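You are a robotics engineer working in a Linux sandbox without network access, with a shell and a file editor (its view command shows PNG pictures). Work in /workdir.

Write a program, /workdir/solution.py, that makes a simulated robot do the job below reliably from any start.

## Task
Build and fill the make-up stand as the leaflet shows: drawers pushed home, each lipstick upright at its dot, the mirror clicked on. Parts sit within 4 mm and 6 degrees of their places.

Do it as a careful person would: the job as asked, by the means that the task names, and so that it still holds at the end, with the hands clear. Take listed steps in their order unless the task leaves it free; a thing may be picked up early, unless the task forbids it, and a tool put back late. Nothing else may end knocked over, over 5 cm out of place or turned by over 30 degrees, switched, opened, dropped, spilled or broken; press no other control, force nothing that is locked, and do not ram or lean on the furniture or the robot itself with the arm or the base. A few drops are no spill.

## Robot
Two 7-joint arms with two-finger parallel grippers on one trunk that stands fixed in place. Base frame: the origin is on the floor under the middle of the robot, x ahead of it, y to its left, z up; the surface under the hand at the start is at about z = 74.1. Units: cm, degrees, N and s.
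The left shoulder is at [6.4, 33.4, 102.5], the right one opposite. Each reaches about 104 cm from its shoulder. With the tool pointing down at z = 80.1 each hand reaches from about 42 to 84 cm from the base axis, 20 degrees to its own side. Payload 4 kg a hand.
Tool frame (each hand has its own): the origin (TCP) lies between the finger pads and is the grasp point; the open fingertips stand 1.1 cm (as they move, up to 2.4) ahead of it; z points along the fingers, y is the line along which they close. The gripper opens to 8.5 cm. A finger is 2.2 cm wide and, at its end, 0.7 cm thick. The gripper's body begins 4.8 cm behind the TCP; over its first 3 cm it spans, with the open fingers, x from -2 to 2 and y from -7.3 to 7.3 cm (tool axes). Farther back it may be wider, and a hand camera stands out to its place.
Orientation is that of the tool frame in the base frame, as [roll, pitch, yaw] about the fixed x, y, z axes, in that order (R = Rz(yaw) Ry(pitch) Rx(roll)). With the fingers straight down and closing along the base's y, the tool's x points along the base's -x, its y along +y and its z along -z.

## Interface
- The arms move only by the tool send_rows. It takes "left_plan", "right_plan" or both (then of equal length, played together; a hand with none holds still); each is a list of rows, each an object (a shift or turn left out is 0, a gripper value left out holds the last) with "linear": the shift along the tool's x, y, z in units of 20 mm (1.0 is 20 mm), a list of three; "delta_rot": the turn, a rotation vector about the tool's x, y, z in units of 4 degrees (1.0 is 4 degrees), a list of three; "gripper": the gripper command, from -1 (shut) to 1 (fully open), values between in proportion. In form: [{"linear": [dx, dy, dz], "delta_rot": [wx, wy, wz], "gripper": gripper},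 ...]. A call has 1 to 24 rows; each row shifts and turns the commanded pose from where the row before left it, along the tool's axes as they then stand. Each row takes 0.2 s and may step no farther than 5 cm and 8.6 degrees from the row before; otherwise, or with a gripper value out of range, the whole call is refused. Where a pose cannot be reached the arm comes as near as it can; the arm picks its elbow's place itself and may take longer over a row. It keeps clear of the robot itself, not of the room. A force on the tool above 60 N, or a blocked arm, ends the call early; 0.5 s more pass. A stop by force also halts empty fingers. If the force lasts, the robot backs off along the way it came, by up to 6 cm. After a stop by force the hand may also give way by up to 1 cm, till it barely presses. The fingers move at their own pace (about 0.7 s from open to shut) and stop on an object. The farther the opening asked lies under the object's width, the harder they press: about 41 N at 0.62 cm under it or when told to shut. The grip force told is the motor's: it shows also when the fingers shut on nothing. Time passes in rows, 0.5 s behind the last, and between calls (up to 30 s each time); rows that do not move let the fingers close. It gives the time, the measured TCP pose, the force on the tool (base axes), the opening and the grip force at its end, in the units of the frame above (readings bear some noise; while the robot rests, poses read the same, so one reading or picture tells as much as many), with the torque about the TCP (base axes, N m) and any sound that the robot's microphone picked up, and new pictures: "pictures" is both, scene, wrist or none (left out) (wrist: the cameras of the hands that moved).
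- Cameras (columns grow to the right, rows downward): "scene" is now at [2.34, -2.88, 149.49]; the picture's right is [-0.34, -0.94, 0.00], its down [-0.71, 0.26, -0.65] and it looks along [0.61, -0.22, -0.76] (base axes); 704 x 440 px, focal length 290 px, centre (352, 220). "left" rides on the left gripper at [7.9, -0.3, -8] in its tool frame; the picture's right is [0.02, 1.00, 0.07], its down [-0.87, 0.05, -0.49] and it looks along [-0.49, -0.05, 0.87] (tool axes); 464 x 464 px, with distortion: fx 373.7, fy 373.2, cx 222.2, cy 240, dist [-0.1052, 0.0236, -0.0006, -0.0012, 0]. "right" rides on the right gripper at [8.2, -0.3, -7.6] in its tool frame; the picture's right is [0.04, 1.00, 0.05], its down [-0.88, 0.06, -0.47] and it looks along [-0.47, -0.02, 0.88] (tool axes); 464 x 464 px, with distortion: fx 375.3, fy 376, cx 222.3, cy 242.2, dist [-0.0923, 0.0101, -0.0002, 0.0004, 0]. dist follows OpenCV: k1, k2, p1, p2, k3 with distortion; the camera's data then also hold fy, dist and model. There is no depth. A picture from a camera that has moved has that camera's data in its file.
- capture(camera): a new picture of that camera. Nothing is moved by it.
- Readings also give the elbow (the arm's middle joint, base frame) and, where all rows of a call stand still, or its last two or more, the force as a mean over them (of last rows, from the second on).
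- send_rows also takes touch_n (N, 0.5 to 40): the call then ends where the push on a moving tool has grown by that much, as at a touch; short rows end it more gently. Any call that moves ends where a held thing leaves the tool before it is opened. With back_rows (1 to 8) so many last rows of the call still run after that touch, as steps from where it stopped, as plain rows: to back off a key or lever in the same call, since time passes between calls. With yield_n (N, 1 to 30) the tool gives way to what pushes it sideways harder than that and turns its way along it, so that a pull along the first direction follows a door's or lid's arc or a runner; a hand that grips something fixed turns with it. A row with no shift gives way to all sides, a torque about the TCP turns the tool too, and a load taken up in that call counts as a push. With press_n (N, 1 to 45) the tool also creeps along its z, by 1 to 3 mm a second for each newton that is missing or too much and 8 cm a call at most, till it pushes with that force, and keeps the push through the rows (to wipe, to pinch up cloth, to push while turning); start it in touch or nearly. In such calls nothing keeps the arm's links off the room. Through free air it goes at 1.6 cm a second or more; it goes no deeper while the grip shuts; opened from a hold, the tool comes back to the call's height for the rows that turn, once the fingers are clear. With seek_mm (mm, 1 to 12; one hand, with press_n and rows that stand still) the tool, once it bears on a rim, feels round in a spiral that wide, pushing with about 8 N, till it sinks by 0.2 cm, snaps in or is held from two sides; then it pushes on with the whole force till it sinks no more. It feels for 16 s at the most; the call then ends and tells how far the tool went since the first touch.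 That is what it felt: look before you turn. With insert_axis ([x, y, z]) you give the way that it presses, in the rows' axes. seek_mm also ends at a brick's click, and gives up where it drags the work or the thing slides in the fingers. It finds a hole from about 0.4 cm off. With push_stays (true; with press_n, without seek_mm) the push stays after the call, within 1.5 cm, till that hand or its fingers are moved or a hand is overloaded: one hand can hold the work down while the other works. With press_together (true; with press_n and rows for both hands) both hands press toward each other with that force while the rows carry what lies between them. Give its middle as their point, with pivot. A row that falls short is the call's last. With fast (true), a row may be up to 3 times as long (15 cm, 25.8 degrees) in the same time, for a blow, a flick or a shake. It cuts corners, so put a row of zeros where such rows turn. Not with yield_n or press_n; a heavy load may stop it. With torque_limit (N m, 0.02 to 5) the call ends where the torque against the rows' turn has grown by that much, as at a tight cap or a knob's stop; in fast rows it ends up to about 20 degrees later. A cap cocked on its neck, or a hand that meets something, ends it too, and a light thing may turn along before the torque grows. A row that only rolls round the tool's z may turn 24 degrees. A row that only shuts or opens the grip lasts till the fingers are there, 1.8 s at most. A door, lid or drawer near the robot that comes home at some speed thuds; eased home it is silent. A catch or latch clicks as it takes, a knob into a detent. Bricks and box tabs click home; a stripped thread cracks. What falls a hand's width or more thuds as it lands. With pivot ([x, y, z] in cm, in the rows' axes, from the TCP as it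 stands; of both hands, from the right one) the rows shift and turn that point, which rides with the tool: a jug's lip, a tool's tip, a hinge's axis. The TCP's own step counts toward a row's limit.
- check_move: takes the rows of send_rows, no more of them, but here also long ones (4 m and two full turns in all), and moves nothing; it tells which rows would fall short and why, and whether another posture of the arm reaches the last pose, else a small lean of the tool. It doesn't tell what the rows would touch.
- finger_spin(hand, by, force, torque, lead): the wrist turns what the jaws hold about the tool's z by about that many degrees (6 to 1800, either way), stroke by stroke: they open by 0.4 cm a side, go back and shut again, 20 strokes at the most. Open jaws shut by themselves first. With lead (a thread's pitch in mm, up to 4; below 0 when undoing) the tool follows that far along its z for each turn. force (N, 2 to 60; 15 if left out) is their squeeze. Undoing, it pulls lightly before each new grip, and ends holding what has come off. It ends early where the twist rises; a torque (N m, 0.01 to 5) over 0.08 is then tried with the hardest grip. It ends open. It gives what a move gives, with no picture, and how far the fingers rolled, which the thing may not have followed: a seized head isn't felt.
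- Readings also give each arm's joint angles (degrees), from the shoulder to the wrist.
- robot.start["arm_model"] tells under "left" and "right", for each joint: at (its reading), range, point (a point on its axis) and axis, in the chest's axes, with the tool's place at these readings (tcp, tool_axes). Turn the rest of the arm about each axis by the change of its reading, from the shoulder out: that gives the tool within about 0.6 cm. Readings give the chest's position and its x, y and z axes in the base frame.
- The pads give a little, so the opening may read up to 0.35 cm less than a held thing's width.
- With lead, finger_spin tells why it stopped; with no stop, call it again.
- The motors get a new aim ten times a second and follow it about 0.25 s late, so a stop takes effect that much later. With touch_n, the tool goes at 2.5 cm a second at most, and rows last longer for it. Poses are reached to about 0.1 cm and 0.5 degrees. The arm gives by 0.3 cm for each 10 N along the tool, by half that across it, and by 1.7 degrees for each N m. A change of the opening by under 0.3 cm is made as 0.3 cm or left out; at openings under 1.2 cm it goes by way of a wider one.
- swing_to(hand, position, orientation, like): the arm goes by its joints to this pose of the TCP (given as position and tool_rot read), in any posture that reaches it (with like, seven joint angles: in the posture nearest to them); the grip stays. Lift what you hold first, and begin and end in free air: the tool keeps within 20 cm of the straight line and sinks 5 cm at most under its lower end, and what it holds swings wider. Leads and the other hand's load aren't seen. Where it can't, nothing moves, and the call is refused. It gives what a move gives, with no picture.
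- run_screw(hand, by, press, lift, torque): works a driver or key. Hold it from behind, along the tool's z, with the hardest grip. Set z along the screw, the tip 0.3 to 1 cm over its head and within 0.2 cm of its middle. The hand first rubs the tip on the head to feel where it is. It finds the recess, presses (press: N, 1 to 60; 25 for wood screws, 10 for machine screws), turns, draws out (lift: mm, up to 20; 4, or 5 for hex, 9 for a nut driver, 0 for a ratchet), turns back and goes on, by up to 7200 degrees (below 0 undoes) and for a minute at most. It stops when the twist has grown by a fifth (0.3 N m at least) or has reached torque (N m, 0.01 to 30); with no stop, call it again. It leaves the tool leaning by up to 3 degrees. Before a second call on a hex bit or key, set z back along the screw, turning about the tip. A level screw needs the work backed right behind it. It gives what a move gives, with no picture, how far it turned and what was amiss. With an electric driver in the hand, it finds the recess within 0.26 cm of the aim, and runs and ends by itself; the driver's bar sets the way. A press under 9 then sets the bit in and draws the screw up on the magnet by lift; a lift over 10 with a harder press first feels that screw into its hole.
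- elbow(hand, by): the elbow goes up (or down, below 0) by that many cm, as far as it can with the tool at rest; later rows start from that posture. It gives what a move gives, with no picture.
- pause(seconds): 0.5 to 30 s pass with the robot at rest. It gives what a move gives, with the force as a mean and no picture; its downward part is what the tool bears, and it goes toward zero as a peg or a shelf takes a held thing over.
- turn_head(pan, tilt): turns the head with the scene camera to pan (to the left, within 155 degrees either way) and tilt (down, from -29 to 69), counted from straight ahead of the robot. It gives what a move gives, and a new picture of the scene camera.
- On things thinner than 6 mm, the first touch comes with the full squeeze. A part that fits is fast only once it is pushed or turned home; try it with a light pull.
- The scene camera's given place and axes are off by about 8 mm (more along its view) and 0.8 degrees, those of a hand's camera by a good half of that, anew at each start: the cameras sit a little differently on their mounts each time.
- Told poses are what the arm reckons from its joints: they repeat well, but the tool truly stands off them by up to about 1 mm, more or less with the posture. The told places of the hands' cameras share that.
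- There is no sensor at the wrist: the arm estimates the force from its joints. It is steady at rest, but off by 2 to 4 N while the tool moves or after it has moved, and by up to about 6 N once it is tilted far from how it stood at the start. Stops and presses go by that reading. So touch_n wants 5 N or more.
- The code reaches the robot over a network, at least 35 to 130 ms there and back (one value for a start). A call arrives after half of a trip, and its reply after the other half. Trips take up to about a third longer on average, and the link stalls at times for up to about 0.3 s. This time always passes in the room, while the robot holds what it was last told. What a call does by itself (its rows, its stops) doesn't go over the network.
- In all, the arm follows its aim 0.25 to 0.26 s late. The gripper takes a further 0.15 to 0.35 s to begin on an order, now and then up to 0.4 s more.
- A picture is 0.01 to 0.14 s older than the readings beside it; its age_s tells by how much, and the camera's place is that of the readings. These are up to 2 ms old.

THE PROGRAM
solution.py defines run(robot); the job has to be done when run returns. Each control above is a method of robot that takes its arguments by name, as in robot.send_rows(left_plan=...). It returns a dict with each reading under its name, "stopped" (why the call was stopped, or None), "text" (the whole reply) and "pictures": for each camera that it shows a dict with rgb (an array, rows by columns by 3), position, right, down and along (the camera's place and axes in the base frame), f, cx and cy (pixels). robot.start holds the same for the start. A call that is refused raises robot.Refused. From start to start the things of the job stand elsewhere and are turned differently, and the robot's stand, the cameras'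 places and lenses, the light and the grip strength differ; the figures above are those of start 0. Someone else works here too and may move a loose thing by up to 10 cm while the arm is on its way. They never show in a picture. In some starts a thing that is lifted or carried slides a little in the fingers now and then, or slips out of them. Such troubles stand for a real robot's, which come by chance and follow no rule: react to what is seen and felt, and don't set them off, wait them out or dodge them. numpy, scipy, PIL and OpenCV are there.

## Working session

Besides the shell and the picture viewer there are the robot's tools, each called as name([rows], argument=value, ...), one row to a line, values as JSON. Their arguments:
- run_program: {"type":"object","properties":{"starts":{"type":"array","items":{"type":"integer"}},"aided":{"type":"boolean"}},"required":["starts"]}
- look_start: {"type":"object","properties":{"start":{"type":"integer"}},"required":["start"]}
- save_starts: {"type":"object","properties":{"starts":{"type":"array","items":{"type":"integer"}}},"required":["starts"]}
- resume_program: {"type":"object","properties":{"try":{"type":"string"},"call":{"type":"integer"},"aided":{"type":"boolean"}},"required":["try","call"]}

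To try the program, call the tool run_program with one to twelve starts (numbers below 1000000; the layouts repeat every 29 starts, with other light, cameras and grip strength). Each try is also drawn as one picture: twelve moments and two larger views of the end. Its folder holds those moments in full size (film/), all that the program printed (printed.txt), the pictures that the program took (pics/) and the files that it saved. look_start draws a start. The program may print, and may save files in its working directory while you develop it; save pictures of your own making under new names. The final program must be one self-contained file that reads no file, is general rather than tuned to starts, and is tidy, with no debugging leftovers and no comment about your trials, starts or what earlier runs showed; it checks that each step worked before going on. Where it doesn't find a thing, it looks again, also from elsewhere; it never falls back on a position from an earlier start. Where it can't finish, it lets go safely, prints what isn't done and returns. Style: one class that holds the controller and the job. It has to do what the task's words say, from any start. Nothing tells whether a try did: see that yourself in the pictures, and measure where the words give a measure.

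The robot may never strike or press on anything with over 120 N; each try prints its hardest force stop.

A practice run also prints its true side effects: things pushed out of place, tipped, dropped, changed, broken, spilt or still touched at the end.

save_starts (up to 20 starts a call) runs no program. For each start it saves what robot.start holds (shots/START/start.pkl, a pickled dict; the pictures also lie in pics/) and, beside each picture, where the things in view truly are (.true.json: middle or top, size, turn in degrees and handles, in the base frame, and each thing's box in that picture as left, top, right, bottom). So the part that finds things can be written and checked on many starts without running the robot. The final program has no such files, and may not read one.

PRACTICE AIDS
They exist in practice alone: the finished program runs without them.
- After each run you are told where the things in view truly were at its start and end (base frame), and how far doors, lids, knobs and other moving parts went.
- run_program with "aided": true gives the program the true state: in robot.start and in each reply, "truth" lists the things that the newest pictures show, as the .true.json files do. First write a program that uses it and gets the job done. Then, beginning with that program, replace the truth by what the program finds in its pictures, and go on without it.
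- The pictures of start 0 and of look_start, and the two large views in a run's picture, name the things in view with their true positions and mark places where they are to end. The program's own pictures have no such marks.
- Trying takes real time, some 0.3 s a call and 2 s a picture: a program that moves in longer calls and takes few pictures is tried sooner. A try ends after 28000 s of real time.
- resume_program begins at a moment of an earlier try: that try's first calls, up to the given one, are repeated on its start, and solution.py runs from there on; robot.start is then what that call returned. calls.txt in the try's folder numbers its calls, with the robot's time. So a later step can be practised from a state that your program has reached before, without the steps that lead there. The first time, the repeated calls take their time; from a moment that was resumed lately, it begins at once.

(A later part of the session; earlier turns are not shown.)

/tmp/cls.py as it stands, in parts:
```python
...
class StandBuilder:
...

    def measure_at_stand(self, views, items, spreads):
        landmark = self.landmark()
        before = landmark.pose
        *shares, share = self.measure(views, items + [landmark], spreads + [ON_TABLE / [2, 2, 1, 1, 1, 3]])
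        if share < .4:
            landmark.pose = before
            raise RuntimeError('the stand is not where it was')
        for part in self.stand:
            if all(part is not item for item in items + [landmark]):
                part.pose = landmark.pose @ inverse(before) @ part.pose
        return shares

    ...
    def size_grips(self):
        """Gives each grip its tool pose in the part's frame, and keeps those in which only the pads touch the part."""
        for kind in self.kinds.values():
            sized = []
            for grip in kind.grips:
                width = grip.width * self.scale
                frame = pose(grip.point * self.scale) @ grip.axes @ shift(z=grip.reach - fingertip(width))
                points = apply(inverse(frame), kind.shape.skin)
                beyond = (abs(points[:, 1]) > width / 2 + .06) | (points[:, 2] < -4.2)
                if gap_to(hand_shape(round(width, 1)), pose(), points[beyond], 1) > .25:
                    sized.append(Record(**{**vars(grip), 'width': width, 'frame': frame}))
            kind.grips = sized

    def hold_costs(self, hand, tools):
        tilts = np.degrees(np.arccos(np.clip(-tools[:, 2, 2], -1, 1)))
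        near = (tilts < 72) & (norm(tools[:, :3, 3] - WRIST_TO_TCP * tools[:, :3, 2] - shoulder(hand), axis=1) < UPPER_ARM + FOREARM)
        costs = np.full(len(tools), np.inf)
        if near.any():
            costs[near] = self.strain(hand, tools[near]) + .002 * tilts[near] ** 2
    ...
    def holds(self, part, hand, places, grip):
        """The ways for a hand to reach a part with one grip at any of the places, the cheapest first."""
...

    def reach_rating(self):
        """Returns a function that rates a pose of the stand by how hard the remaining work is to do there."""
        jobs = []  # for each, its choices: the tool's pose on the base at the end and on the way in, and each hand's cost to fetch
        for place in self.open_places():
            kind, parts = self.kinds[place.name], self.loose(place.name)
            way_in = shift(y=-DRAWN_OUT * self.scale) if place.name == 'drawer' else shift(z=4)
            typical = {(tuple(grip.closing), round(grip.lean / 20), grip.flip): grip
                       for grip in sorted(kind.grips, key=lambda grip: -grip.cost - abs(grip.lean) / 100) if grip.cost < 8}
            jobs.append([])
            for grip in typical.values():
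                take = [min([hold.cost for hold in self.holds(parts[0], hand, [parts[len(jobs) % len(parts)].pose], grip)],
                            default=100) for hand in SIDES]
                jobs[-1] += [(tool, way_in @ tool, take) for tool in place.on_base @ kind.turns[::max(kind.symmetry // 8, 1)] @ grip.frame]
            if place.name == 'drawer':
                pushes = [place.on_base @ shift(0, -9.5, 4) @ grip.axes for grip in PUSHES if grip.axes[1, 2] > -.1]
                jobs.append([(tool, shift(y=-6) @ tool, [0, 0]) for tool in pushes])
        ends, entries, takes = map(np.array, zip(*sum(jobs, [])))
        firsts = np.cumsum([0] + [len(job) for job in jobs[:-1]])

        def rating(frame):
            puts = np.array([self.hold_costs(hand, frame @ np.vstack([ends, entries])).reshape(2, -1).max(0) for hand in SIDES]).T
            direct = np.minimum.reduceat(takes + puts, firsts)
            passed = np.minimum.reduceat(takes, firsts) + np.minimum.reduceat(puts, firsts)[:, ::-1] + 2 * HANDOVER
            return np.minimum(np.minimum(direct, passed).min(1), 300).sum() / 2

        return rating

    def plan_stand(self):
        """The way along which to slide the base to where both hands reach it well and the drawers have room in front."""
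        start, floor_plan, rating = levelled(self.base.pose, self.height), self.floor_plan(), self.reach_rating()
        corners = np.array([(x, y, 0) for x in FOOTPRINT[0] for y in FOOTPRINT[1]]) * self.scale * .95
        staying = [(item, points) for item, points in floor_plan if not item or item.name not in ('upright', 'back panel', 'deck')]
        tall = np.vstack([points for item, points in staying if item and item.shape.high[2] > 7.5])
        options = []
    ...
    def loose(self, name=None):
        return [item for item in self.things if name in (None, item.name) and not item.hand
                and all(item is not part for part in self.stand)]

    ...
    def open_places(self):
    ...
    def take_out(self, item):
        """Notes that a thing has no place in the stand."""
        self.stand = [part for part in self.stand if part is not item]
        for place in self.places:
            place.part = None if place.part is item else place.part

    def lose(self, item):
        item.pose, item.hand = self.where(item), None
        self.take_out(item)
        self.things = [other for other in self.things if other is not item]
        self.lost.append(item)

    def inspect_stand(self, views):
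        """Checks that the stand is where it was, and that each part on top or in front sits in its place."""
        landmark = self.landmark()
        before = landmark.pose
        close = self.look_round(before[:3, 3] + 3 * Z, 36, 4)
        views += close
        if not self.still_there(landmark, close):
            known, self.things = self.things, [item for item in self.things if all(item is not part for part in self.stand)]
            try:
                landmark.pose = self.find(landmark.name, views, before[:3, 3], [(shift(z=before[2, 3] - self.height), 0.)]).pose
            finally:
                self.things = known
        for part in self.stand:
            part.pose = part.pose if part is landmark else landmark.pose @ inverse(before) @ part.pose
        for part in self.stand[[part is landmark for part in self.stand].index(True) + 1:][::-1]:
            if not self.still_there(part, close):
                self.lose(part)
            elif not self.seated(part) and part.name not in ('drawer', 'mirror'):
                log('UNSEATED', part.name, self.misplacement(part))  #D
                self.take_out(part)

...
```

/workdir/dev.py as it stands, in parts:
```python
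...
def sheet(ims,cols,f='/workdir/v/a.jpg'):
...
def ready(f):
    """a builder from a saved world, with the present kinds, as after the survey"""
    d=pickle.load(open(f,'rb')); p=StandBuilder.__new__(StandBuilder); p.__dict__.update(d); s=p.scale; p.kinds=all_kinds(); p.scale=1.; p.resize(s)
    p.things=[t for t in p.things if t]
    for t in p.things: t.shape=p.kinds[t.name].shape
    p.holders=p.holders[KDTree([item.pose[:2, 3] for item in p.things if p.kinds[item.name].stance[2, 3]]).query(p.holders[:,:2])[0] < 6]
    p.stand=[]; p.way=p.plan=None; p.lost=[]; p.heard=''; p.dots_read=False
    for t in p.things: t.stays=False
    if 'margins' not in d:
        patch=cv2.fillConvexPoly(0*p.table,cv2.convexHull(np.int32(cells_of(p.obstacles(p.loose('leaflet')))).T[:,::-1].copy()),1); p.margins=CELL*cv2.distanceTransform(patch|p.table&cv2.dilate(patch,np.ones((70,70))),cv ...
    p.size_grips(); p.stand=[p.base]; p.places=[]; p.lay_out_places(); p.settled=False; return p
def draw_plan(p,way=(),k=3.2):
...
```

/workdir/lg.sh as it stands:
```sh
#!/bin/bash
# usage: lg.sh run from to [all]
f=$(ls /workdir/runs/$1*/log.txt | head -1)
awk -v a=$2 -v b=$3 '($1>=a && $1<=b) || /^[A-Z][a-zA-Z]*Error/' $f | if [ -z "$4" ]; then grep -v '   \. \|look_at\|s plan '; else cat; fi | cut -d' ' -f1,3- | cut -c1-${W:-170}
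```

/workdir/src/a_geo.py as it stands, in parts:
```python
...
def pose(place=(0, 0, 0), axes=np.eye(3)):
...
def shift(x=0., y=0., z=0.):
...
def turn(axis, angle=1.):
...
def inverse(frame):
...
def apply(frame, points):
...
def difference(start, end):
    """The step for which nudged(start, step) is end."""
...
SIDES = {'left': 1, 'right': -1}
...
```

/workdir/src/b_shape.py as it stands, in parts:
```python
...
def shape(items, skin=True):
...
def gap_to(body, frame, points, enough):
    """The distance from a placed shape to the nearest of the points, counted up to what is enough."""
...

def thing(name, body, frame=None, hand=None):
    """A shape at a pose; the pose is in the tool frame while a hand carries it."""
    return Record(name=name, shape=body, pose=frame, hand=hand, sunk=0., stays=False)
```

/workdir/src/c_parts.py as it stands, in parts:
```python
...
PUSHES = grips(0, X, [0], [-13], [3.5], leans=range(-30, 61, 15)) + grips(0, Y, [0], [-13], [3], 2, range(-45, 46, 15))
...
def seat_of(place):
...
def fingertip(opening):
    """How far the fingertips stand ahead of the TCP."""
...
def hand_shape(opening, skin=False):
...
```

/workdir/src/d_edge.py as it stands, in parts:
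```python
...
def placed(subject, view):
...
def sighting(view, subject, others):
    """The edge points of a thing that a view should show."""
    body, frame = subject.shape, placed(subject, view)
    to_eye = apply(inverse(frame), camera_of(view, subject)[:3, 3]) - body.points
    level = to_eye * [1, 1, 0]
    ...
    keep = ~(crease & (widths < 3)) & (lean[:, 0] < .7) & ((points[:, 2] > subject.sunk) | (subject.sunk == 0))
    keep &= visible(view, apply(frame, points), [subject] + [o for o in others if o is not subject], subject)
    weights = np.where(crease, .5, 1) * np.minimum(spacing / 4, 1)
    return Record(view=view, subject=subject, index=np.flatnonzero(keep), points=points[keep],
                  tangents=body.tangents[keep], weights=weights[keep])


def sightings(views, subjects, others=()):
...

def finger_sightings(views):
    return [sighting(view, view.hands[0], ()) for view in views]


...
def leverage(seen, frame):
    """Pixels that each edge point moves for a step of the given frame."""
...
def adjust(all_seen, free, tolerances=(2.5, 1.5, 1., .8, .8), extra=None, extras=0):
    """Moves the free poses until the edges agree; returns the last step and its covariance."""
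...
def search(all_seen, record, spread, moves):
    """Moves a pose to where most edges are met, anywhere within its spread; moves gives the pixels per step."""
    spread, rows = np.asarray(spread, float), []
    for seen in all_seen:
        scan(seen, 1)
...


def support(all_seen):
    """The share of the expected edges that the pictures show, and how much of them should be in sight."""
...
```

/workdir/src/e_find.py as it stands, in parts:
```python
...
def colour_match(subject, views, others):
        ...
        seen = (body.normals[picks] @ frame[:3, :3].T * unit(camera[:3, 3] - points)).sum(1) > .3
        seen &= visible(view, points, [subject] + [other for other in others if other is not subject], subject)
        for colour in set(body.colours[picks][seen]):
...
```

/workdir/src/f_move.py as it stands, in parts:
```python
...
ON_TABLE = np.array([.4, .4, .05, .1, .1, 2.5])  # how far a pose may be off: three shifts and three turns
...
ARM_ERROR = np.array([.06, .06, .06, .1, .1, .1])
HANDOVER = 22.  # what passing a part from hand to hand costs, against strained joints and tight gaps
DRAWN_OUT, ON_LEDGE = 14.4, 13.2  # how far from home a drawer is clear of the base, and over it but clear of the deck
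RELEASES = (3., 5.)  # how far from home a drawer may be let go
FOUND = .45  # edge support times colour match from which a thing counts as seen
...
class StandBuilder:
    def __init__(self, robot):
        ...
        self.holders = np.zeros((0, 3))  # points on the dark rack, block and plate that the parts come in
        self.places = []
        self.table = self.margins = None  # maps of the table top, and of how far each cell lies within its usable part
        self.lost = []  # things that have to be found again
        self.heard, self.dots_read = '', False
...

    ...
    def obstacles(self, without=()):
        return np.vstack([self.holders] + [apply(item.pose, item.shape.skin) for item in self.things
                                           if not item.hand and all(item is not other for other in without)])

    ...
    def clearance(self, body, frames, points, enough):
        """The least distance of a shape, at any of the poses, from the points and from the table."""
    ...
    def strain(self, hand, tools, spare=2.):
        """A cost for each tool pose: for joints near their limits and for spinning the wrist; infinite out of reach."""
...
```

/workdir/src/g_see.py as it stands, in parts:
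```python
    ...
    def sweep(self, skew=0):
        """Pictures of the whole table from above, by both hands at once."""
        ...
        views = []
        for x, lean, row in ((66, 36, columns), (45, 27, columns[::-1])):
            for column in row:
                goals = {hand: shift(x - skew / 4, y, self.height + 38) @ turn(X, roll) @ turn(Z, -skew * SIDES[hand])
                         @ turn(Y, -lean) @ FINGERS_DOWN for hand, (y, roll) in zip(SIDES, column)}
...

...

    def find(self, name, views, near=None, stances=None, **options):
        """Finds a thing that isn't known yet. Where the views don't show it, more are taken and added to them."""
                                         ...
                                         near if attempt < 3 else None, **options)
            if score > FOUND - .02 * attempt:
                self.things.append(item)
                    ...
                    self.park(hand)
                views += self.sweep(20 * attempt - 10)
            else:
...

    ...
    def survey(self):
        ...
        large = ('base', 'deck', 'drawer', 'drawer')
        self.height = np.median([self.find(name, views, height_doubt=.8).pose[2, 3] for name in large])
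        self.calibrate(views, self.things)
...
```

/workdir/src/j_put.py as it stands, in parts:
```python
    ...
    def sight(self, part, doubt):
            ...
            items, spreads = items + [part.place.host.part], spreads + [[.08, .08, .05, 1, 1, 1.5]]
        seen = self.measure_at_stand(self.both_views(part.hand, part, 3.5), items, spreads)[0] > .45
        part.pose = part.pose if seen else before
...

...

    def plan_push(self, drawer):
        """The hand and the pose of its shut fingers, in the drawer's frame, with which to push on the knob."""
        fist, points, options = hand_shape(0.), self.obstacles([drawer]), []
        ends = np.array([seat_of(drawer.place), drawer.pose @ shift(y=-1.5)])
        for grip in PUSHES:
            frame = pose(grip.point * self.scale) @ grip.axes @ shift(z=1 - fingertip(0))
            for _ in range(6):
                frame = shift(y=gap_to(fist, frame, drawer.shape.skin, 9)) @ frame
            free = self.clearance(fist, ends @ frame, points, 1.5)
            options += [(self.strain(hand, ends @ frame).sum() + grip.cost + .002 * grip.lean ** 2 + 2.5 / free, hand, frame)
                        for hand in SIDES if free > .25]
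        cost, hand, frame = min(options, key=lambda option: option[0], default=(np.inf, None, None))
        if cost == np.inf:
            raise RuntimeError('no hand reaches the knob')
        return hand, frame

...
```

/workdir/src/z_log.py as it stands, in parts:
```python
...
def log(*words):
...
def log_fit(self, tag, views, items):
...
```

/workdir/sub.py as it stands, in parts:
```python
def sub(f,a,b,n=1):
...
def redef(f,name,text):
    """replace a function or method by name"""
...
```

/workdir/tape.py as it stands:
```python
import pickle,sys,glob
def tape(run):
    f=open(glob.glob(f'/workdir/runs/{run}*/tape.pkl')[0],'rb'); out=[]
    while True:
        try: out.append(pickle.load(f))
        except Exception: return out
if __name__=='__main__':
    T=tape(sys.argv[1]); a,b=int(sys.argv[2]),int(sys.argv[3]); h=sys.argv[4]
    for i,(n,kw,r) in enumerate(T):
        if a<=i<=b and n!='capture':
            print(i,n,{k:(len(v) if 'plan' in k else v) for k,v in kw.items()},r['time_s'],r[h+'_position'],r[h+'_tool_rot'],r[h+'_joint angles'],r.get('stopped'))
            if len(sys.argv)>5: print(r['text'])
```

View /workdir/runs/028_start14/film.png

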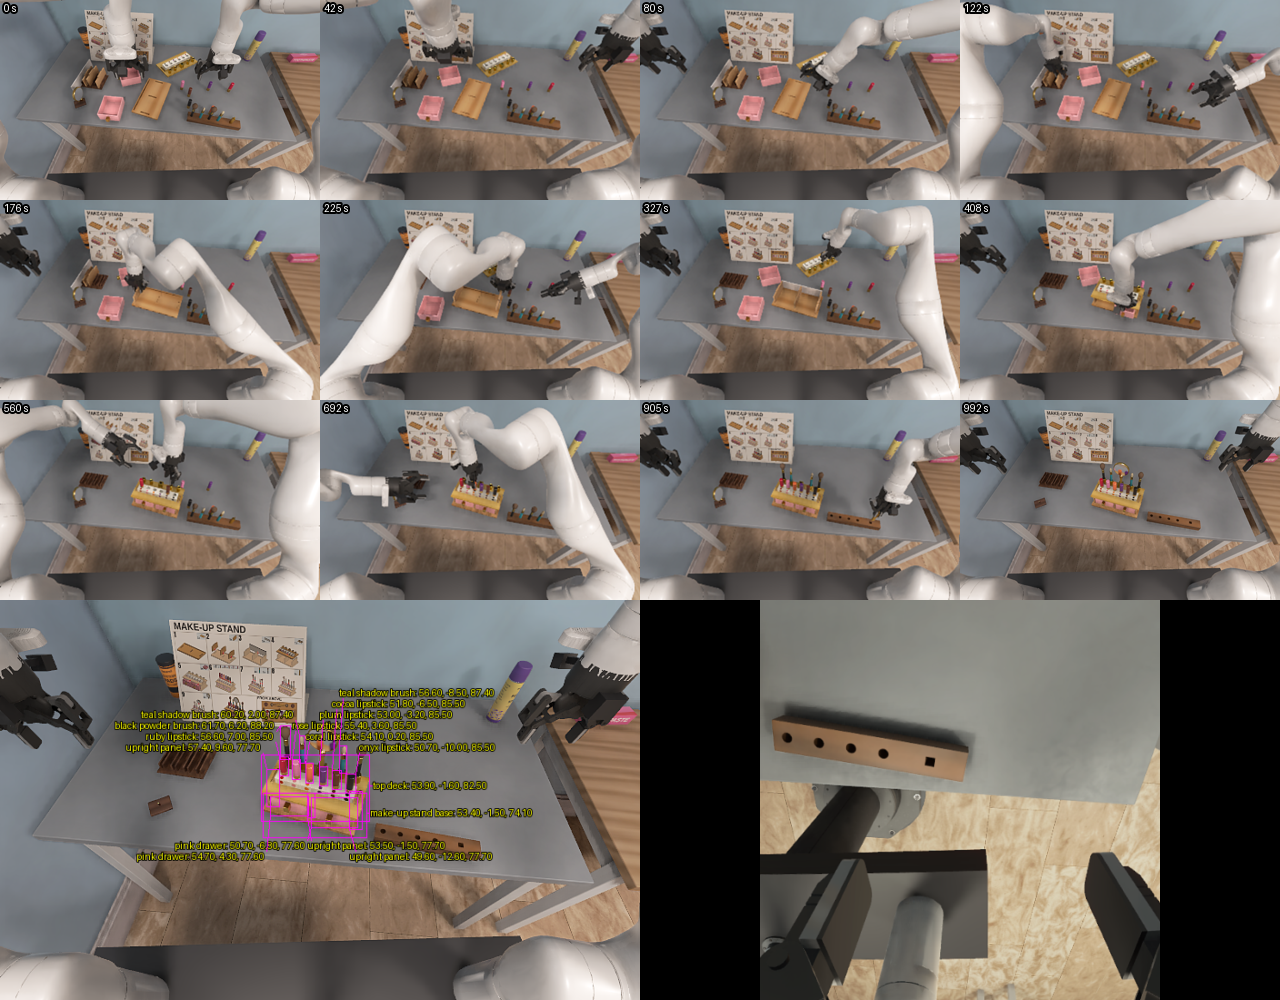

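```bash
cd /workdir; W=330 ./lg.sh 028_start14 0 999 | grep 'FINAL\|DOTS\|TANGLED\|SWING\|press\|DRAG\|stand '; ./lg.sh 028_start14 0 999 | grep 'PLACED' ; echo; W=200 ./lg.sh 028_start24 0 999 | grep -v 'likeliest.*lipstick\|still'
```

```text
71 stand 767 stay 49.98 best 55.91 26.11 [56.1 1.56 73.49 0 0 -20.2] [53.1 -1.44 73.49 0 0 -110.2]
71 DRAG right 0 15 15
190 DOTS ['ruby', 'rose', 'cora', 'plum', 'coco', 'onyx'] [7.12 2.73 4.45 2.52 4.71 3.92] [6.4 6.44 10.69 6.9 6.34 7.87]
553 press [0.02 -0.02 0.09 0.08 -0.39 0.18] [-0.4, 0.2, 5.8] snap
570 FINAL upri 0.00 0 upri 0.07 0 upri 0.02 1 back 0.06 0 deck 0.05 0 draw 0.11 1 draw 0.07 1 ruby 0.11 1 coco 0.13 0 plum 0.04 0 onyx 0.09 0 rose 0.13 0 cora 0.09 1 shad 0.04 0 shad 0.18 0 powd 0.10 0 powd 0.04 0 post 0.14 1 mirr 0.08 0
71 PLACED upright [-0.03 0.07 -0.22 0.3 0.18 0.36]
114 PLACED upright [0.02 0 -0.06 0.01 0.12 0.19]
137 PLACED upright [-0.01 0.01 -0.01 0.12 -0.04 0.75]
158 PLACED back panel [-0.05 -0.01 -0.04 0.13 0.19 0.06]
183 PLACED deck [-0.02 -0.05 -0.02 0.01 0.01 0.25]
219 PLACED drawer [0.19 -3.07 0.01 0.52 0.07 0.13]
227 PLACED drawer [0.13 0.16 0.02 -0.08 -0.18 -0.4]
259 PLACED drawer [0.11 -4.9 0.01 0.58 0.15 -0.32]
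267 PLACED drawer [-0.02 0.13 0.04 -0.06 -0.34 -0.22]
290 PLACED ruby lipstick [-0.1 -0.02 0.06 0.73 -0.06 0]
313 PLACED cocoa lipstick [-0.1 -0.04 0.05 0.5 0.19 0]
336 PLACED plum lipstick [0.03 0.06 0.03 0.56 0.22 0]
359 PLACED onyx lipstick [0.05 0.05 0.08 0.43 -0.79 0]
385 PLACED rose lipstick [-0.01 0.07 -0.07 0.1 0.18 0]
406 PLACED coral lipstick [0.05 -0.06 -0.02 0.14 0.16 0]
429 PLACED shadow brush [0.02 -0.01 0.08 0.45 -0.06 0]
458 PLACED shadow brush [-0.17 0.14 0.2 -0.6 -1.45 0]
478 PLACED powder brush [-0.07 0.05 0.1 -0.15 -0.78 0]
508 PLACED powder brush [0.02 -0.03 0.08 0.42 -0.06 0]
533 PLACED post [-0.01 0.03 -0.07 -0.1 -0.08 -0.3]
558 PLACED mirror [-0.07 -0.01 0.1 0.05 -0.77 0.17]

22 likeliest base 0.57 6 [54.97 15.44 71.62]
22 likeliest deck 0.39 19 [79.48 -13.12 73.14]
29 likeliest deck 0.38 19 [79.44 -13.3 73.13]
33 likeliest deck 0.37 19 [79.4 -13.27 73.22]
53 likeliest deck 0.36 19 [79.37 -13.72 73.25]
53 TANGLED right [48.2 -22.6 73.9 100.2 2.7 69.7 57.9] [69.76 -27.02 95.46 -146.7 -31 -4.4]
53 travel fault left 2.44 ease -2.44 [-145 7 -180 104 2 59 -9] 0 12 [37.5 8 112 180 -27 -30] [44 44 108 180 0 0]
55 SWING right [114.1 -19.2 115.2 88.6 17.4 83.3 0.1]
61 likeliest deck 0.36 19 [79.42 -13.36 73.07]
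81 likeliest deck 0.35 19 [79.38 -13.17 73.19]
84 travel fault left 7.97 ease -7.97 [-151 10 180 109 -22 61 45] 0 17 [27.5 8 112 180 -27 -70] [74.59 3.02 95.38 143.4 -31.1 -20.7]
84 TANGLED left [-10.5 -17.8 -29.8 110.6 -31.6 69.4 57.8] [74.59 3.02 95.38 143.4 -31.1 -20.7]
85 travel fault left 16.22 ease -16.22 [-153 14 180 110 -18 67 41] 0 13 [27.5 8 112 180 -27 -70] [44 44 108 180 0 0]
88 MISHAP the deck is nowhere to be seen work>survey>find
88 POINT mishap
109 likeliest base 0.58 6 [55.02 15.45 71.54]
109 likeliest deck 0.40 19 [79.38 -13.13 73.28]
116 likeliest deck 0.37 19 [79.45 -13.28 73.12]
120 likeliest deck 0.36 19 [79.35 -13.22 73.33]
122 SWING right [108.3 -31 93.3 88.7 30.7 89.5 -14.9]
141 likeliest deck 0.37 19 [79.48 -13.34 73.09]
147 likeliest deck 0.36 19 [79.43 -13.31 73.13]
149 SWING right [28.1 16.4 60.2 88.3 -14.5 83.7 32.6]
168 likeliest deck 0.35 19 [79.39 -13.24 73.2]
171 travel fault left 7.97 ease -7.97 [-151 10 180 109 -22 61 45] 0 17 [27.5 8 112 180 -27 -70] [74.61 2.96 95.38 143.4 -31 -20.8]
171 TANGLED left [-29.3 -22.2 -38.9 110.5 -38.7 75.5 66.8] [74.61 2.96 95.38 143.4 -31 -20.8]
172 travel fault left 16.22 ease -16.22 [-153 14 180 110 -18 67 41] 0 13 [27.5 8 112 180 -27 -70] [44 44 108 180 0 0]
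176 MISHAP the deck is nowhere to be seen work>survey>find
176 POINT mishap
197 likeliest base 0.59 6 [55 15.48 71.62]
197 likeliest deck 0.40 19 [79.49 -13.14 73.16]
197 TANGLED right [74 -36 65.3 102 41.6 68 -11.3] [75.28 -25.03 97.91 -152.1 0.3 -34.6]
199 SWING right [108.1 -31.1 92.4 88.8 31.3 89.5 -15.3]
205 likeliest deck 0.36 19 [79.49 -13.17 73.13]
209 likeliest deck 0.34 19 [79.38 -13.29 72.75]
228 likeliest deck 0.35 19 [79.36 -13.18 73.13]
234 likeliest deck 0.35 19 [79.39 -13.26 72.81]
236 SWING right [28.8 16.7 61 88.4 -14.8 83.6 32.8]
255 likeliest deck 0.35 19 [79.28 -13.24 72.85]
255 likeliest drawer 0.48 19 [63.85 33.85 73.36]
255 likeliest drawer 0.47 19 [47.48 31.03 73.4]
255 calibrated 24.39 73.38 [-0.16 0.38 -0.86 -0.32 0.35 0.07] [-0.13 0.63 -0.27 -0.16 0.22 0.43] 0.85 0.88
255 likeliest base 0.84 6 [54.53 14.97 73.38]
255 likeliest deck 0.60 6 [79.17 -13.63 73.38]
255 likeliest drawer 0.76 6 [47.01 30.9 73.39]
255 likeliest drawer 0.74 6 [63.5 33.38 73.39]
255 likeliest leaflet 0.61 6 [79.25 40.61 73.77]
256 travel fault left 12.48 ease -12.48 [-144 12 180 109 -13 63 44] 0 15 [27.5 8 112 180 -27 -70] [45.33 12.66 95.4 -170.1 14 -124.2]
256 TANGLED left [-42.1 -26.9 -42.8 110.1 -43.8 82.3 73.9] [45.33 12.66 95.4 -170.1 14 -124.2]
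256 travel fault left 17.96 ease -17.96 [-155 15 -180 111 -19 67 43] 0 15 [27.5 8 112 180 -27 -70] [44 56.97 108 180 0 0]
276 calibrated 24.39 73.37 [-0.17 0.38 -0.85 -0.32 0.39 0.07] [-0.13 0.62 -0.27 -0.17 0.22 0.41] 0.85 0.88
276 likeliest upright 0.74 1 [58.21 58.58 73.63]
276 likeliest back panel 0.84 1 [58.2 61.16 73.76]
276 likeliest upright 0.79 1 [64.23 51.8 73.73]
276 likeliest upright 0.66 1 [62.23 54.92 73.7]
276 likeliest powder brush 0.54 19 [45.32 -3.57 73.8]
276 likeliest powder brush 0.45 19 [46.37 -11.81 73.75]
276 likeliest shadow brush 0.53 19 [46.76 -15.96 73.9]
276 likeliest shadow brush 0.49 19 [45.81 -7.69 73.84]
276 likeliest post 0.46 19 [47.64 -21.89 73.71]
276 likeliest mirror 0.57 1 [39.5 40.88 74.09]
276 POINT 1
276 CHOSEN upright left [0 0 5.2] 0 2.25 2.10 left [0 0 5.2] 0 0.43 3.10 meet None cost 2.68
280 measure upright 0.79 [0.01 -0.04 0 -0.06 -0.06 0.04]
292 measure upright 0.72 [0.02 0.13 0.11 0.42 -0.17 0.22] base 0.89 [-0.01 0.01 0.01 -0.03 0.01 0.03] [0 -0.01 -0.04 0.06 -0.02 0]
295 short upright 0.10
301 measure upright 0.72 [-0.06 -0.02 -0.1 0.02 0.56 -0.02] base 0.86 [0 0 -0.01 -0.02 0 -0.01] [0.01 -0.01 -0.07 0.06 0 0]
301 PLACED upright [0 0.03 0.01 -0.13 -0.5 -0.14]
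301 POINT 2
301 stand 603 stay 27.08 best 57.38 27.08 [54.52 14.95 73.37 0 0 -174.9] [54.52 14.95 73.37 0 0 -174.9]
301 CHOSEN upright left [0 0 5.2] 0 1.46 3.10 left [0 0 5.2] 0 0.25 3.10 meet None cost 1.72
305 measure upright 0.76 [0.01 -0.06 -0.01 -0.02 0.01 -0.09]
309 travel fault left 1.12 ease 40.46 [-18 49 0 62 0 68 -15] 0 19 [64.26 51.83 84.16 180 -0.2 32.6] [54.53 14.78 82.82 -180 -0.1 -84.9]
316 measure upright 0.76 [-0.02 0.09 0.08 0.62 0.05 0.44] base 0.87 [0 0.02 0 -0.03 0.04 0.03] [0 -0.02 -0.06 0 0.03 -0.04]
321 short upright 0.07
325 measure upright 0.72 [0.04 0.01 0.03 -0.36 0.12 -0.29] base 0.87 [-0.04 -0.02 -0.03 -0.1 -0.06 -0.01] [0.02 -0.02 -0.09 0.05 0.02 -0.02]
325 PLACED upright [0.02 -0.01 -0.01 0.08 -0.06 -0.22]
325 POINT 3
325 CHOSEN upright left [0 -4.6 5.2] 0 13.47 1.10 left [0 -4.6 5.2] 0 1.51 3.10 meet None cost 14.98
329 measure upright 0.80 [-0.08 0.03 0.01 -0.01 0 -0.03]
344 measure upright 0.83 [0.04 -0.02 0.15 -0.02 -0.32 -0.16] base 0.88 [-0.03 -0.01 -0.01 -0.04 0.06 -0.03] [-0.05 0.01 0.03 -0.05 0.01 0]
349 short upright 0.09
353 measure upright 0.72 [-0.02 -0.08 0.08 -0.42 0.08 0.37] base 0.85 [0.02 0.01 -0.04 -0.04 0.02 0.02] [-0.03 0 0.01 -0.05 0.01 -0.02]
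353 PLACED upright [0.04 0.02 0.03 0.13 -0.23 0.55]
353 POINT 4
353 CHOSEN back panel left [5 0 5.5] 0 2.27 3.00 left [5 0 5.5] 0 2.51 3.00 meet None cost 4.78
357 measure back panel 0.95 [0.04 -0.08 0 -0.34 -0.08 0.05]
370 measure back panel 0.87 [-0.01 -0.03 -0.03 -0.2 -0.03 0.13] base 0.78 [0.1 0.04 0.06 0 -0.04 0.11] [0.01 -0.01 -0.06 0.05 0.06 -0.01]
374 short back panel -0.02
378 measure back panel 0.93 [-0.02 -0.11 0 -0.79 -0.01 -0.17] base 0.71 [-0.02 -0.03 0.02 0 0.01 -0.08] [0.01 -0.01 -0.02 0.04 0.04 -0.01]
378 PLACED back panel [0.04 -0.06 -0.04 -0.92 -0.12 0.07]
378 POINT 5
378 CHOSEN deck right [0 5.2 2.7] -10 4.67 4.60 right [0 5.2 2.7] -10 4.46 4.60 meet None cost 9.13
382 measure deck 0.88 [-0.04 0.07 0 0.06 -0.02 0.06]
396 measure deck 0.81 [0 -0.01 0 -0.28 0.08 0.11] base 0.66 [0.03 0.74 0.02 -0.02 -0.02 0.08] [-0.06 -0.08 0.04 -0.03 -0.01 0.01]
400 short deck 0.65
403 measure deck 0.82 [0 -0.01 0.04 -0.31 -0.05 -0.01] base 0.65 [0 0.04 -0.01 0 -0.02 -0.07] [-0.06 -0.08 0.04 -0.01 -0.05 0.03]
407 short deck 0.68
410 measure deck 0.81 [0.01 -0.02 0.04 -0.42 -0.12 0.02] base 0.66 [0 0.01 -0.01 0 -0.01 -0.03] [-0.05 -0.08 0.05 0 -0.05 0.03]
416 short deck 0.65
419 measure deck 0.82 [0 -0.01 0.04 -0.4 0.07 0.03] base 0.67 [-0.01 0 -0.02 0 -0.02 -0.02] [-0.05 -0.07 0.04 0 -0.05 0.03]
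424 short deck 0.74
425 MISHAP the deck does not go in work>advance>carry_out>insert
425 POINT mishap
451 POINT 5
455 measure deck 0.81 [0 0 0.02 0.03 0.01 -0.05] base 0.68 [0.05 0.71 0.04 -0.03 0.01 -0.05] [-0.05 -0.04 0.01 0.01 -0.04 0.04]
461 short deck -0.05
465 measure deck 0.84 [0.07 -0.13 0.09 -1.38 0.01 0.1] base 0.68 [0 -0.05 0.01 -0.01 -0.02 0] [0.03 -0.04 0.02 0.03 -0.08 -0.02]
465 PLACED deck [0.02 -0.6 0.04 0.08 0.16 0.15]
465 MISHAP the deck does not sit right work>advance>carry_out
465 POINT mishap
```

```bash
cd /workdir && python mont.py v/a.jpg 1 0.7 0 runs/028_start24/fit_0396_deck.jpg; cp runs/028_start24/world.pkl w/24.pkl; cp runs/028_start14/world.pkl w/14.pkl; python tr.py | cut -c1-22 | tr '\n' ' '
```

```text
 0 L25.4 z74.1 B(65,-1  1 L25.9 z74.2 B(70,-6  2 L25.9 z74.1 B(65,19  3 L25.3 z74.1 B(72,-0  4 L25.8 z73.3 B(73,-6  5 L25.5 z73.9 B(64,8,  6 L26.2 z74.0 B(70,15  7 L25.5 z74.3 B(70,16  8 L25.1 z73.1 B(70,9,  9 L25.8 z73.8 B(85,-1 10 L25.4 z74.9 B(57,-2 11 L25.1 z74.8 B(70,14 12 L25.9 z74.1 B(75,-1 13 L26.2 z74.2 B(70,-1 14 L26.3 z73.5 B(56,2, 15 L24.5 z73.7 B(65,-2 16 L25.4 z73.6 B(61,-1 17 L24.7 z74.7 B(64,-4 18 L25.5 z74.0 B(72,5, 19 L25.2 z73.8 B(64,-2 20 L24.7 z74.6 B(57,2, 21 L25.7 z74.8 B(69,9, 22 L26.3 z73.5 B(58,-1 23 L24.5 z73.3 B(71,-4 24 L24.4 z73.4 B(54,15 25 L25.4 z74.2 B(61,19 26 L24.7 z73.6 B(64,17 27 L24.9 z73.0 B(71,4, 28 L25.0 z74.8 B(49,13 {'white back panel', ' 
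```

View /workdir/v/a.jpg

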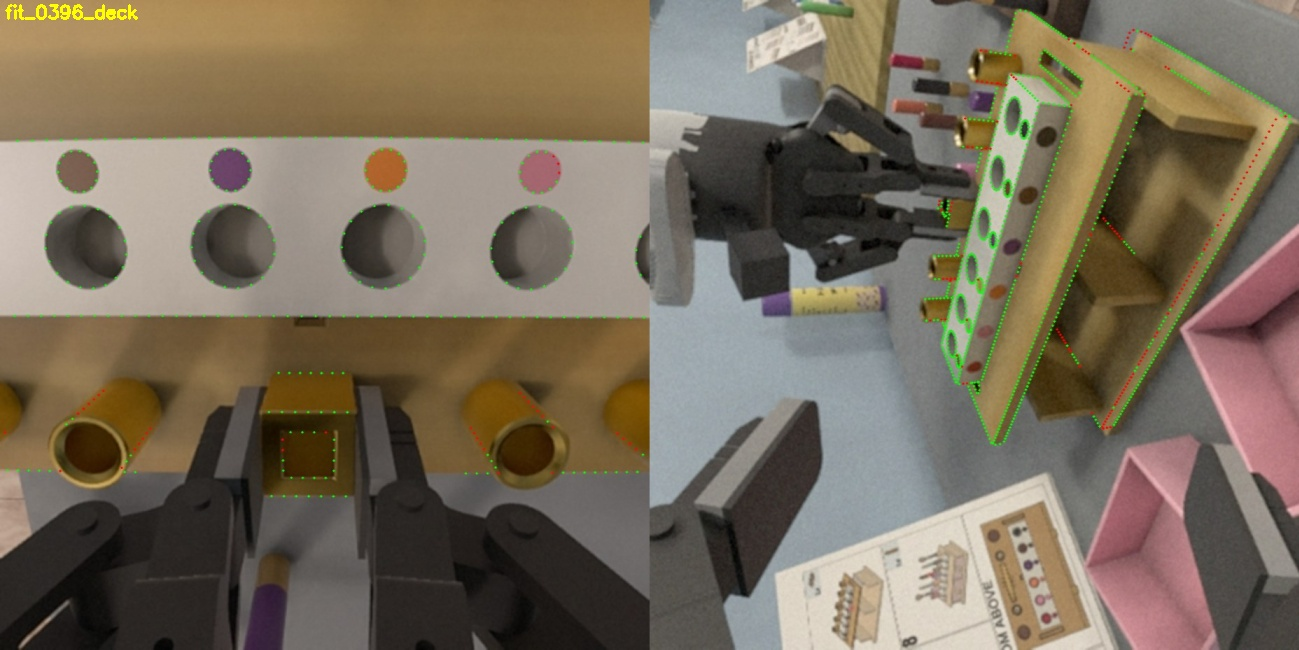

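```bash
cd /workdir && python - <<'E'
from sub import *
redef('h','measure','''
    def measure(self, views, items, spreads, riders=()):
        """Fits things to close views, as the first view's arm reckons, and returns the support of each.
        The riders are fixed to the last thing, and help to place it if it is the base."""
        carrier = items[-1]
        seats = [inverse(carrier.pose) @ rider.pose for rider in riders]

        def edges_of(item):
            for rider, seat in zip(riders, seats):
                rider.pose = carrier.pose @ seat
            helpers = sightings(views, riders if item is self.base else (), self.things)
            return sightings(views, [item], self.things) + [riding(seen, item) for seen in helpers]

        free = [(item, self.spread(item, spread), item.pose) for item, spread in zip(items, spreads)]
        for item, spread, _ in free:
            search(edges_of(item), item, spread, lambda seen: leverage(seen, placed(seen.subject, seen.view)))
        errors = [(view.error, ARM_ERROR, pose()) for view in views[1:]]
        for tolerances in ((3, 2, 1.5), (1.2, 1, .8, .8)):
            adjust(sum(map(edges_of, items), []), free + errors, tolerances)
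        shares = [support(edges_of(item))[0] for item in items]
        log('measure', *[w for (i, _, p), s in zip(free, shares) for w in (i.name, s, difference(p, i.pose))], *[difference(pose(), v.error.pose) for v in views[1:]])  #D
        log_fit(self, items[0].name.split()[0], views, items)  #D
        return shares
''')
redef('h','measure_at_stand','''
    def measure_at_stand(self, views, items, spreads):
        landmark, before = self.landmark(), [part.pose for part in self.stand]
        riders = excluding(self.stand, items + [landmark])
        *shares, share = self.measure(views, items + [landmark], spreads + [ON_TABLE / [2, 2, 1, 1, 1, 3]], riders)
        if share < .4:
            for part, frame in zip(self.stand, before):
                part.pose = frame
            raise RuntimeError('the stand is not where it was')
        return shares
''')
sub('d','''def finger_sightings(views):''','''def riding(seen, carrier):
    """A sighting as a part of another thing, to which its subject is fixed."""
    seat = inverse(carrier.pose) @ seen.subject.pose
    return Record(view=seen.view, subject=carrier, points=apply(seat, seen.points), tangents=seen.tangents @ seat[:3, :3].T,
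                  weights=seen.weights)


def finger_sightings(views):''')
sub('d','''    return Record(view=view, subject=subject, index=np.flatnonzero(keep), points=points[keep],
                  tangents=body.tangents[keep], weights=weights[keep])''','''    return Record(view=view, subject=subject, points=points[keep], tangents=body.tangents[keep], weights=weights[keep])''')
sub('d','''    spread, rows = np.asarray(spread, float), []
''','''    if not all_seen:
        return
    spread, rows = np.asarray(spread, float), []
''')
sub('b','''def thing(name''','''def excluding(items, others):
    return [item for item in items if all(item is not other for other in others)]


def thing(name''')
sub('f','''[apply(item.pose, item.shape.skin) for item in self.things
                                           if not item.hand and all(item is not other for other in without)])''','''[apply(item.pose, item.shape.skin) for item in excluding(self.things, without)
                                           if not item.hand])''')
sub('d','[subject] + [o for o in others if o is not subject]','[subject] + excluding(others, [subject])')
sub('e','[subject] + [other for other in others if other is not subject]','[subject] + excluding(others, [subject])')
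sub('m','''        return [item for item in self.things if name in (None, item.name) and not item.hand
                and all(item is not part for part in self.stand)]''','''        return [item for item in excluding(self.things, self.stand) if name in (None, item.name) and not item.hand]''')
sub('m','[part for part in self.stand if part is not item]','excluding(self.stand, [item])')
sub('m','[other for other in self.things if other is not item]','excluding(self.things, [item])')
sub('m','[item for item in self.things if all(item is not part for part in self.stand)]','excluding(self.things, self.stand)')
# survey
sub('g','def find(self, name, views, near=None, stances=None, **options):','def find(self, name, views, near=None, stances=None, enough=FOUND, **options):')
sub('g','if score > FOUND - .02 * attempt:','if score > enough - .025 * attempt:')
sub('g','self.find(name, views, height_doubt=.8)','self.find(name, views, enough=.3, height_doubt=.8)')
sub('g','self.sweep(20 * attempt - 10)','self.sweep(30 * (3 - attempt))')
sub('g','x - skew / 4','x + 2 - skew / 8')
sub('g','((66, 36, columns), (45, 27, columns[::-1]))','((64, 36, columns), (43, 27, columns[::-1]))')
sub('g','x + 2 - skew / 8','x + abs(skew) / 8')
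sub('g','((64, 36, columns), (43, 27, columns[::-1]))','((66, 36, columns), (45, 27, columns[::-1]))')
# pushes
sub('i','''            kind.grips = sized
''','''            kind.grips = sized
        for grip in PUSHES:
            frame = pose(grip.point * self.scale) @ grip.axes @ shift(z=1 - fingertip(0))
            for _ in range(6):
                frame = shift(y=gap_to(hand_shape(0.), frame, self.kinds['drawer'].shape.skin, 9)) @ frame
            self.pushes.append(Record(frame=frame, cost=grip.cost + .002 * grip.lean ** 2))
''')
sub('f','''        self.places = []
''','''        self.places = []
        self.pushes = []  # the poses of the shut fingers on a drawer's knob
''')
redef('j','plan_push','''
    def plan_push(self, drawer):
        """The hand and the pose of its shut fingers, in the drawer's frame, with which to push on the knob."""
        points, options = self.obstacles([drawer]), []
        ends = np.array([seat_of(drawer.place), drawer.pose @ shift(y=-1.5), drawer.pose @ shift(0, -1.5, 4)])
        for push in self.pushes:
            free = self.clearance(hand_shape(0.), ends @ push.frame, points, 1.5)
            options += [(2 * self.strain(hand, ends @ push.frame).max() + push.cost + 2.5 / free, hand, push.frame)
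                        for hand in SIDES if free > .25]
        cost, hand, frame = min(options, key=lambda option: option[0], default=(np.inf, None, None))
        if cost == np.inf:
            raise RuntimeError('no hand reaches the knob')
        return hand, frame
''')
redef('k','reach_rating','''
    def reach_rating(self):
        """Returns a function that rates a pose of the stand by how hard the remaining work is to do there."""
        jobs = []  # for each, its choices: the tool's pose on the base at the end and on the way in, and each hand's cost to fetch
        for place in self.open_places():
            kind, parts, end, way_in = self.kinds[place.name], self.loose(place.name), place.on_base, shift(z=4)
            built = np.vstack([self.base.shape.skin] + [apply(other.on_base, self.kinds[other.name].shape.skin)
                                                        for other in excluding(self.places, [place]) if other.step <= place.step])
            if place.name == 'drawer':
                tools = [end @ push.frame for push in self.pushes if gap_to(hand_shape(0.), end @ push.frame, built, 1) > .4]
                jobs.append([(tool, shift(y=-6) @ tool, [0, 0]) for tool in tools])
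                end, way_in = end @ shift(y=-RELEASES[-1]), shift(y=RELEASES[-1] - DRAWN_OUT)
            typical = {(tuple(grip.closing), round(grip.lean / 20), grip.flip): grip
                       for grip in sorted(kind.grips, key=lambda grip: -grip.cost - abs(grip.lean) / 100) if grip.cost < 8}
            jobs.append([])
            for grip in typical.values():
                take = [min([hold.cost for hold in self.holds(parts[0], hand, [parts[len(jobs) % len(parts)].pose], grip)],
                            default=100) for hand in SIDES]
                jobs[-1] += [(tool, way_in @ tool, take) for tool in end @ kind.turns[::max(kind.symmetry // 8, 1)] @ grip.frame
                             if gap_to(hand_shape(round(grip.width + .5, 1)), tool, built, 1) > .15]
        ends, entries, takes = map(np.array, zip(*sum(jobs, [])))
        firsts = np.cumsum([0] + [len(job) for job in jobs[:-1]])

        def rating(frame):
            puts = np.array([self.hold_costs(hand, frame @ np.vstack([ends, entries])).reshape(2, -1).max(0) for hand in SIDES]).T
            puts += puts ** 2 / 8
            direct = np.minimum.reduceat(takes + puts, firsts)
            passed = np.minimum.reduceat(takes, firsts) + np.minimum.reduceat(puts, firsts)[:, ::-1] + 2 * HANDOVER
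            return np.minimum(np.minimum(direct, passed).min(1), 300).sum() / 2

        log('jobs', [len(job) for job in jobs])  #D
        return rating
''')
E
sed -i 's/p.stand=\[\]; p.way=p.plan=None;/p.stand=[]; p.pushes=[]; p.way=p.plan=None;/' dev.py; grep -n "\.index\b" src/*.py; python dry.py 9 12; grep 'jobs\|stand \|ASIDE' w/dry9.txt w/dry12.txt
```

```text
src/m_job.py:167:        for part in self.stand[[part is landmark for part in self.stand].index(True) + 1:][::-1]:
src/z_log.py:58:            pickle.dump(dict(call=LOG.calls, tag=tag, views=light, scale=self.scale, height=self.height, items=[[t is i for t in self.things].index(True) for i in items],
9: 19/19 grasps 24 drags 1 rows 2907 58s deck38H drawer42H faults [5.7]  
12: 1/19 grasps 3 drags 1 rows 378 17s  faults []  RuntimeError('no hand can slide the base any farther') in advance>drag
w/dry9.txt:13 5s jobs [14, 14, 10, 22, 10, 26, 10, 26, 42, 30, 28, 28, 30, 42, 16, 16, 17, 17, 8, 12]
w/dry9.txt:13 16s stand 1107 stay 1379.69 best 243.32 156.11 [84.69 -11.9 73.75 0 0 19.8] [57.69 3.1 73.75 0 0 -175.2]
w/dry9.txt:13 17s ASIDE drawer [47.91 46.77 73.75 0 0 -41.4]
w/dry9.txt:25 19s ASIDE plum lipstick [68.98 -29.64 73.75 0 0 -135]
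w/dry12.txt:14 8s jobs [14, 14, 10, 22, 10, 26, 10, 26, 42, 30, 28, 28, 30, 42, 16, 16, 17, 17, 8, 12]
w/dry12.txt:14 15s stand 1327 stay 180.46 best 96.55 51.95 [74.81 -17.13 74.09 0 0 -41.3] [53.81 -17.13 74.09 0 0 -101.3]
w/dry12.txt:14 16s ASIDE rose lipstick [46.3 -35.76 74.09 0 0 120]
```

```bash
cd /workdir && grep -v 's plan \|look_at' w/dry12.txt | head -20 | cut -c1-200; grep CHOSEN w/dry9.txt | cut -c1-170; python - <<'E'
from dev import *
ims=[]
for i,F in ((9,shift(57.69,3.1)@turn(Z,-175.2)),(12,shift(53.81,-17.13)@turn(Z,-101.3))):
    p=ready(f'w/{i}.pkl'); ims.append(draw_plan(p,[F]))
sheet(ims,2)
E
```

```text
0 1s POINT 1
0 6s CHOSEN upright right [0 0 6.2] -40 8.84 3.20 right [0 0 6.2] -40 4.61 3.20 meet None cost 13.45
12 7s short upright -0.06
14 7s PLACED upright [0 0 0 0 0 0]
14 7s POINT 2
14 8s jobs [14, 14, 10, 22, 10, 26, 10, 26, 42, 30, 28, 28, 30, 42, 16, 16, 17, 17, 8, 12]
14 15s stand 1327 stay 180.46 best 96.55 51.95 [74.81 -17.13 74.09 0 0 -41.3] [53.81 -17.13 74.09 0 0 -101.3]
14 16s ASIDE rose lipstick [46.3 -35.76 74.09 0 0 120]
28 16s POINT 2
28 16s DRAG right 20 14 19
41 17s POINT 2
41 17s Traceback (most recent call last):
  File "/workdir/dry.py", line 40, in one
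    try: p.work()
         ~~~~~~^^
  File "/tmp/cls.py", line 1107, in work
    self.advance()
    ~~~~~~~~~~~~^^
  File "/tmp/cls.py", line 1011, in advance
    return self.drag()
0 4s CHOSEN upright left [0 2 6.2] -30 10.74 2.20 left [0 2 6.2] -30 6.19 3.20 meet None cost 16.93
55 22s CHOSEN upright left [0 0 5.2] 0 1.63 2.20 left [0 0 5.2] 0 1.21 3.20 meet None cost 2.84
71 23s CHOSEN upright left [0 0 5.2] 0 0.11 3.20 left [0 0 5.2] 0 0.85 3.20 meet None cost 0.95
85 24s CHOSEN back panel left [-5 0 5.5] 10 1.73 3.00 left [-5 0 5.5] 10 2.70 3.00 meet None cost 4.43
100 28s CHOSEN deck right [-7 -0.3 2.7] -30 8.63 6.50 left [2.8 -0.3 2.7] 10 3.34 6.50 meet [66.51 14.34 91.26 -54.1 19.1 65.7] cost 37.62
127 30s CHOSEN drawer left [2.4 -5.8 4] 0 4.07 2.80 left [2.4 -5.8 4] 0 7.43 2.80 meet None cost 11.50
151 36s CHOSEN drawer right [0 5.8 4] -40 6.91 2.80 left [0 -7.9 3.1] 0 7.32 3.90 meet [48.22 -1.38 90.03 -2.1 18.3 138.2] cost 42.11
184 38s CHOSEN plum lipstick right [0 0 5.3] 0 0.12 4.20 right [0 0 5.3] 0 0.08 4.20 meet None cost 0.20
198 39s CHOSEN rose lipstick right [0 0 5.3] -10 0.29 4.20 right [0 0 5.3] -10 0.42 4.20 meet None cost 0.71
211 41s CHOSEN onyx lipstick right [0 0 5.3] 0 1.36 4.20 right [0 0 5.3] 0 0.10 4.20 meet None cost 1.46
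225 42s CHOSEN coral lipstick right [0 0 5.3] 0 0.15 4.20 right [0 0 5.3] 0 1.53 4.20 meet None cost 1.68
237 43s CHOSEN cocoa lipstick right [0 0 5.3] 10 0.43 4.20 right [0 0 5.3] 10 0.54 4.20 meet None cost 0.96
249 44s CHOSEN ruby lipstick right [0 0 5.3] 10 0.42 4.20 right [0 0 5.3] 10 1.29 4.20 meet None cost 1.71
261 48s CHOSEN shadow brush right [0 0 7] 0 0.19 3.60 right [0 0 7] 0 0.84 3.60 meet None cost 1.02
273 51s CHOSEN shadow brush right [0 0 7] 0 2.04 3.60 right [0 0 7] 0 1.39 3.60 meet None cost 3.44
285 54s CHOSEN powder brush left [0 0 6] 40 4.66 3.60 left [0 0 6] 40 4.44 3.60 meet None cost 9.10
300 56s CHOSEN powder brush right [0 0 7] 50 6.48 3.60 right [0 0 7] 50 7.93 2.60 meet None cost 14.40
318 57s CHOSEN post right [0 0 5.4] 0 0.10 3.60 right [0 0 5.4] 0 1.33 3.60 meet None cost 1.43
332 58s CHOSEN mirror left [0 0 6.7] 0 1.15 3.60 left [0 0 6.7] 0 0.84 3.60 meet None cost 2.00
```

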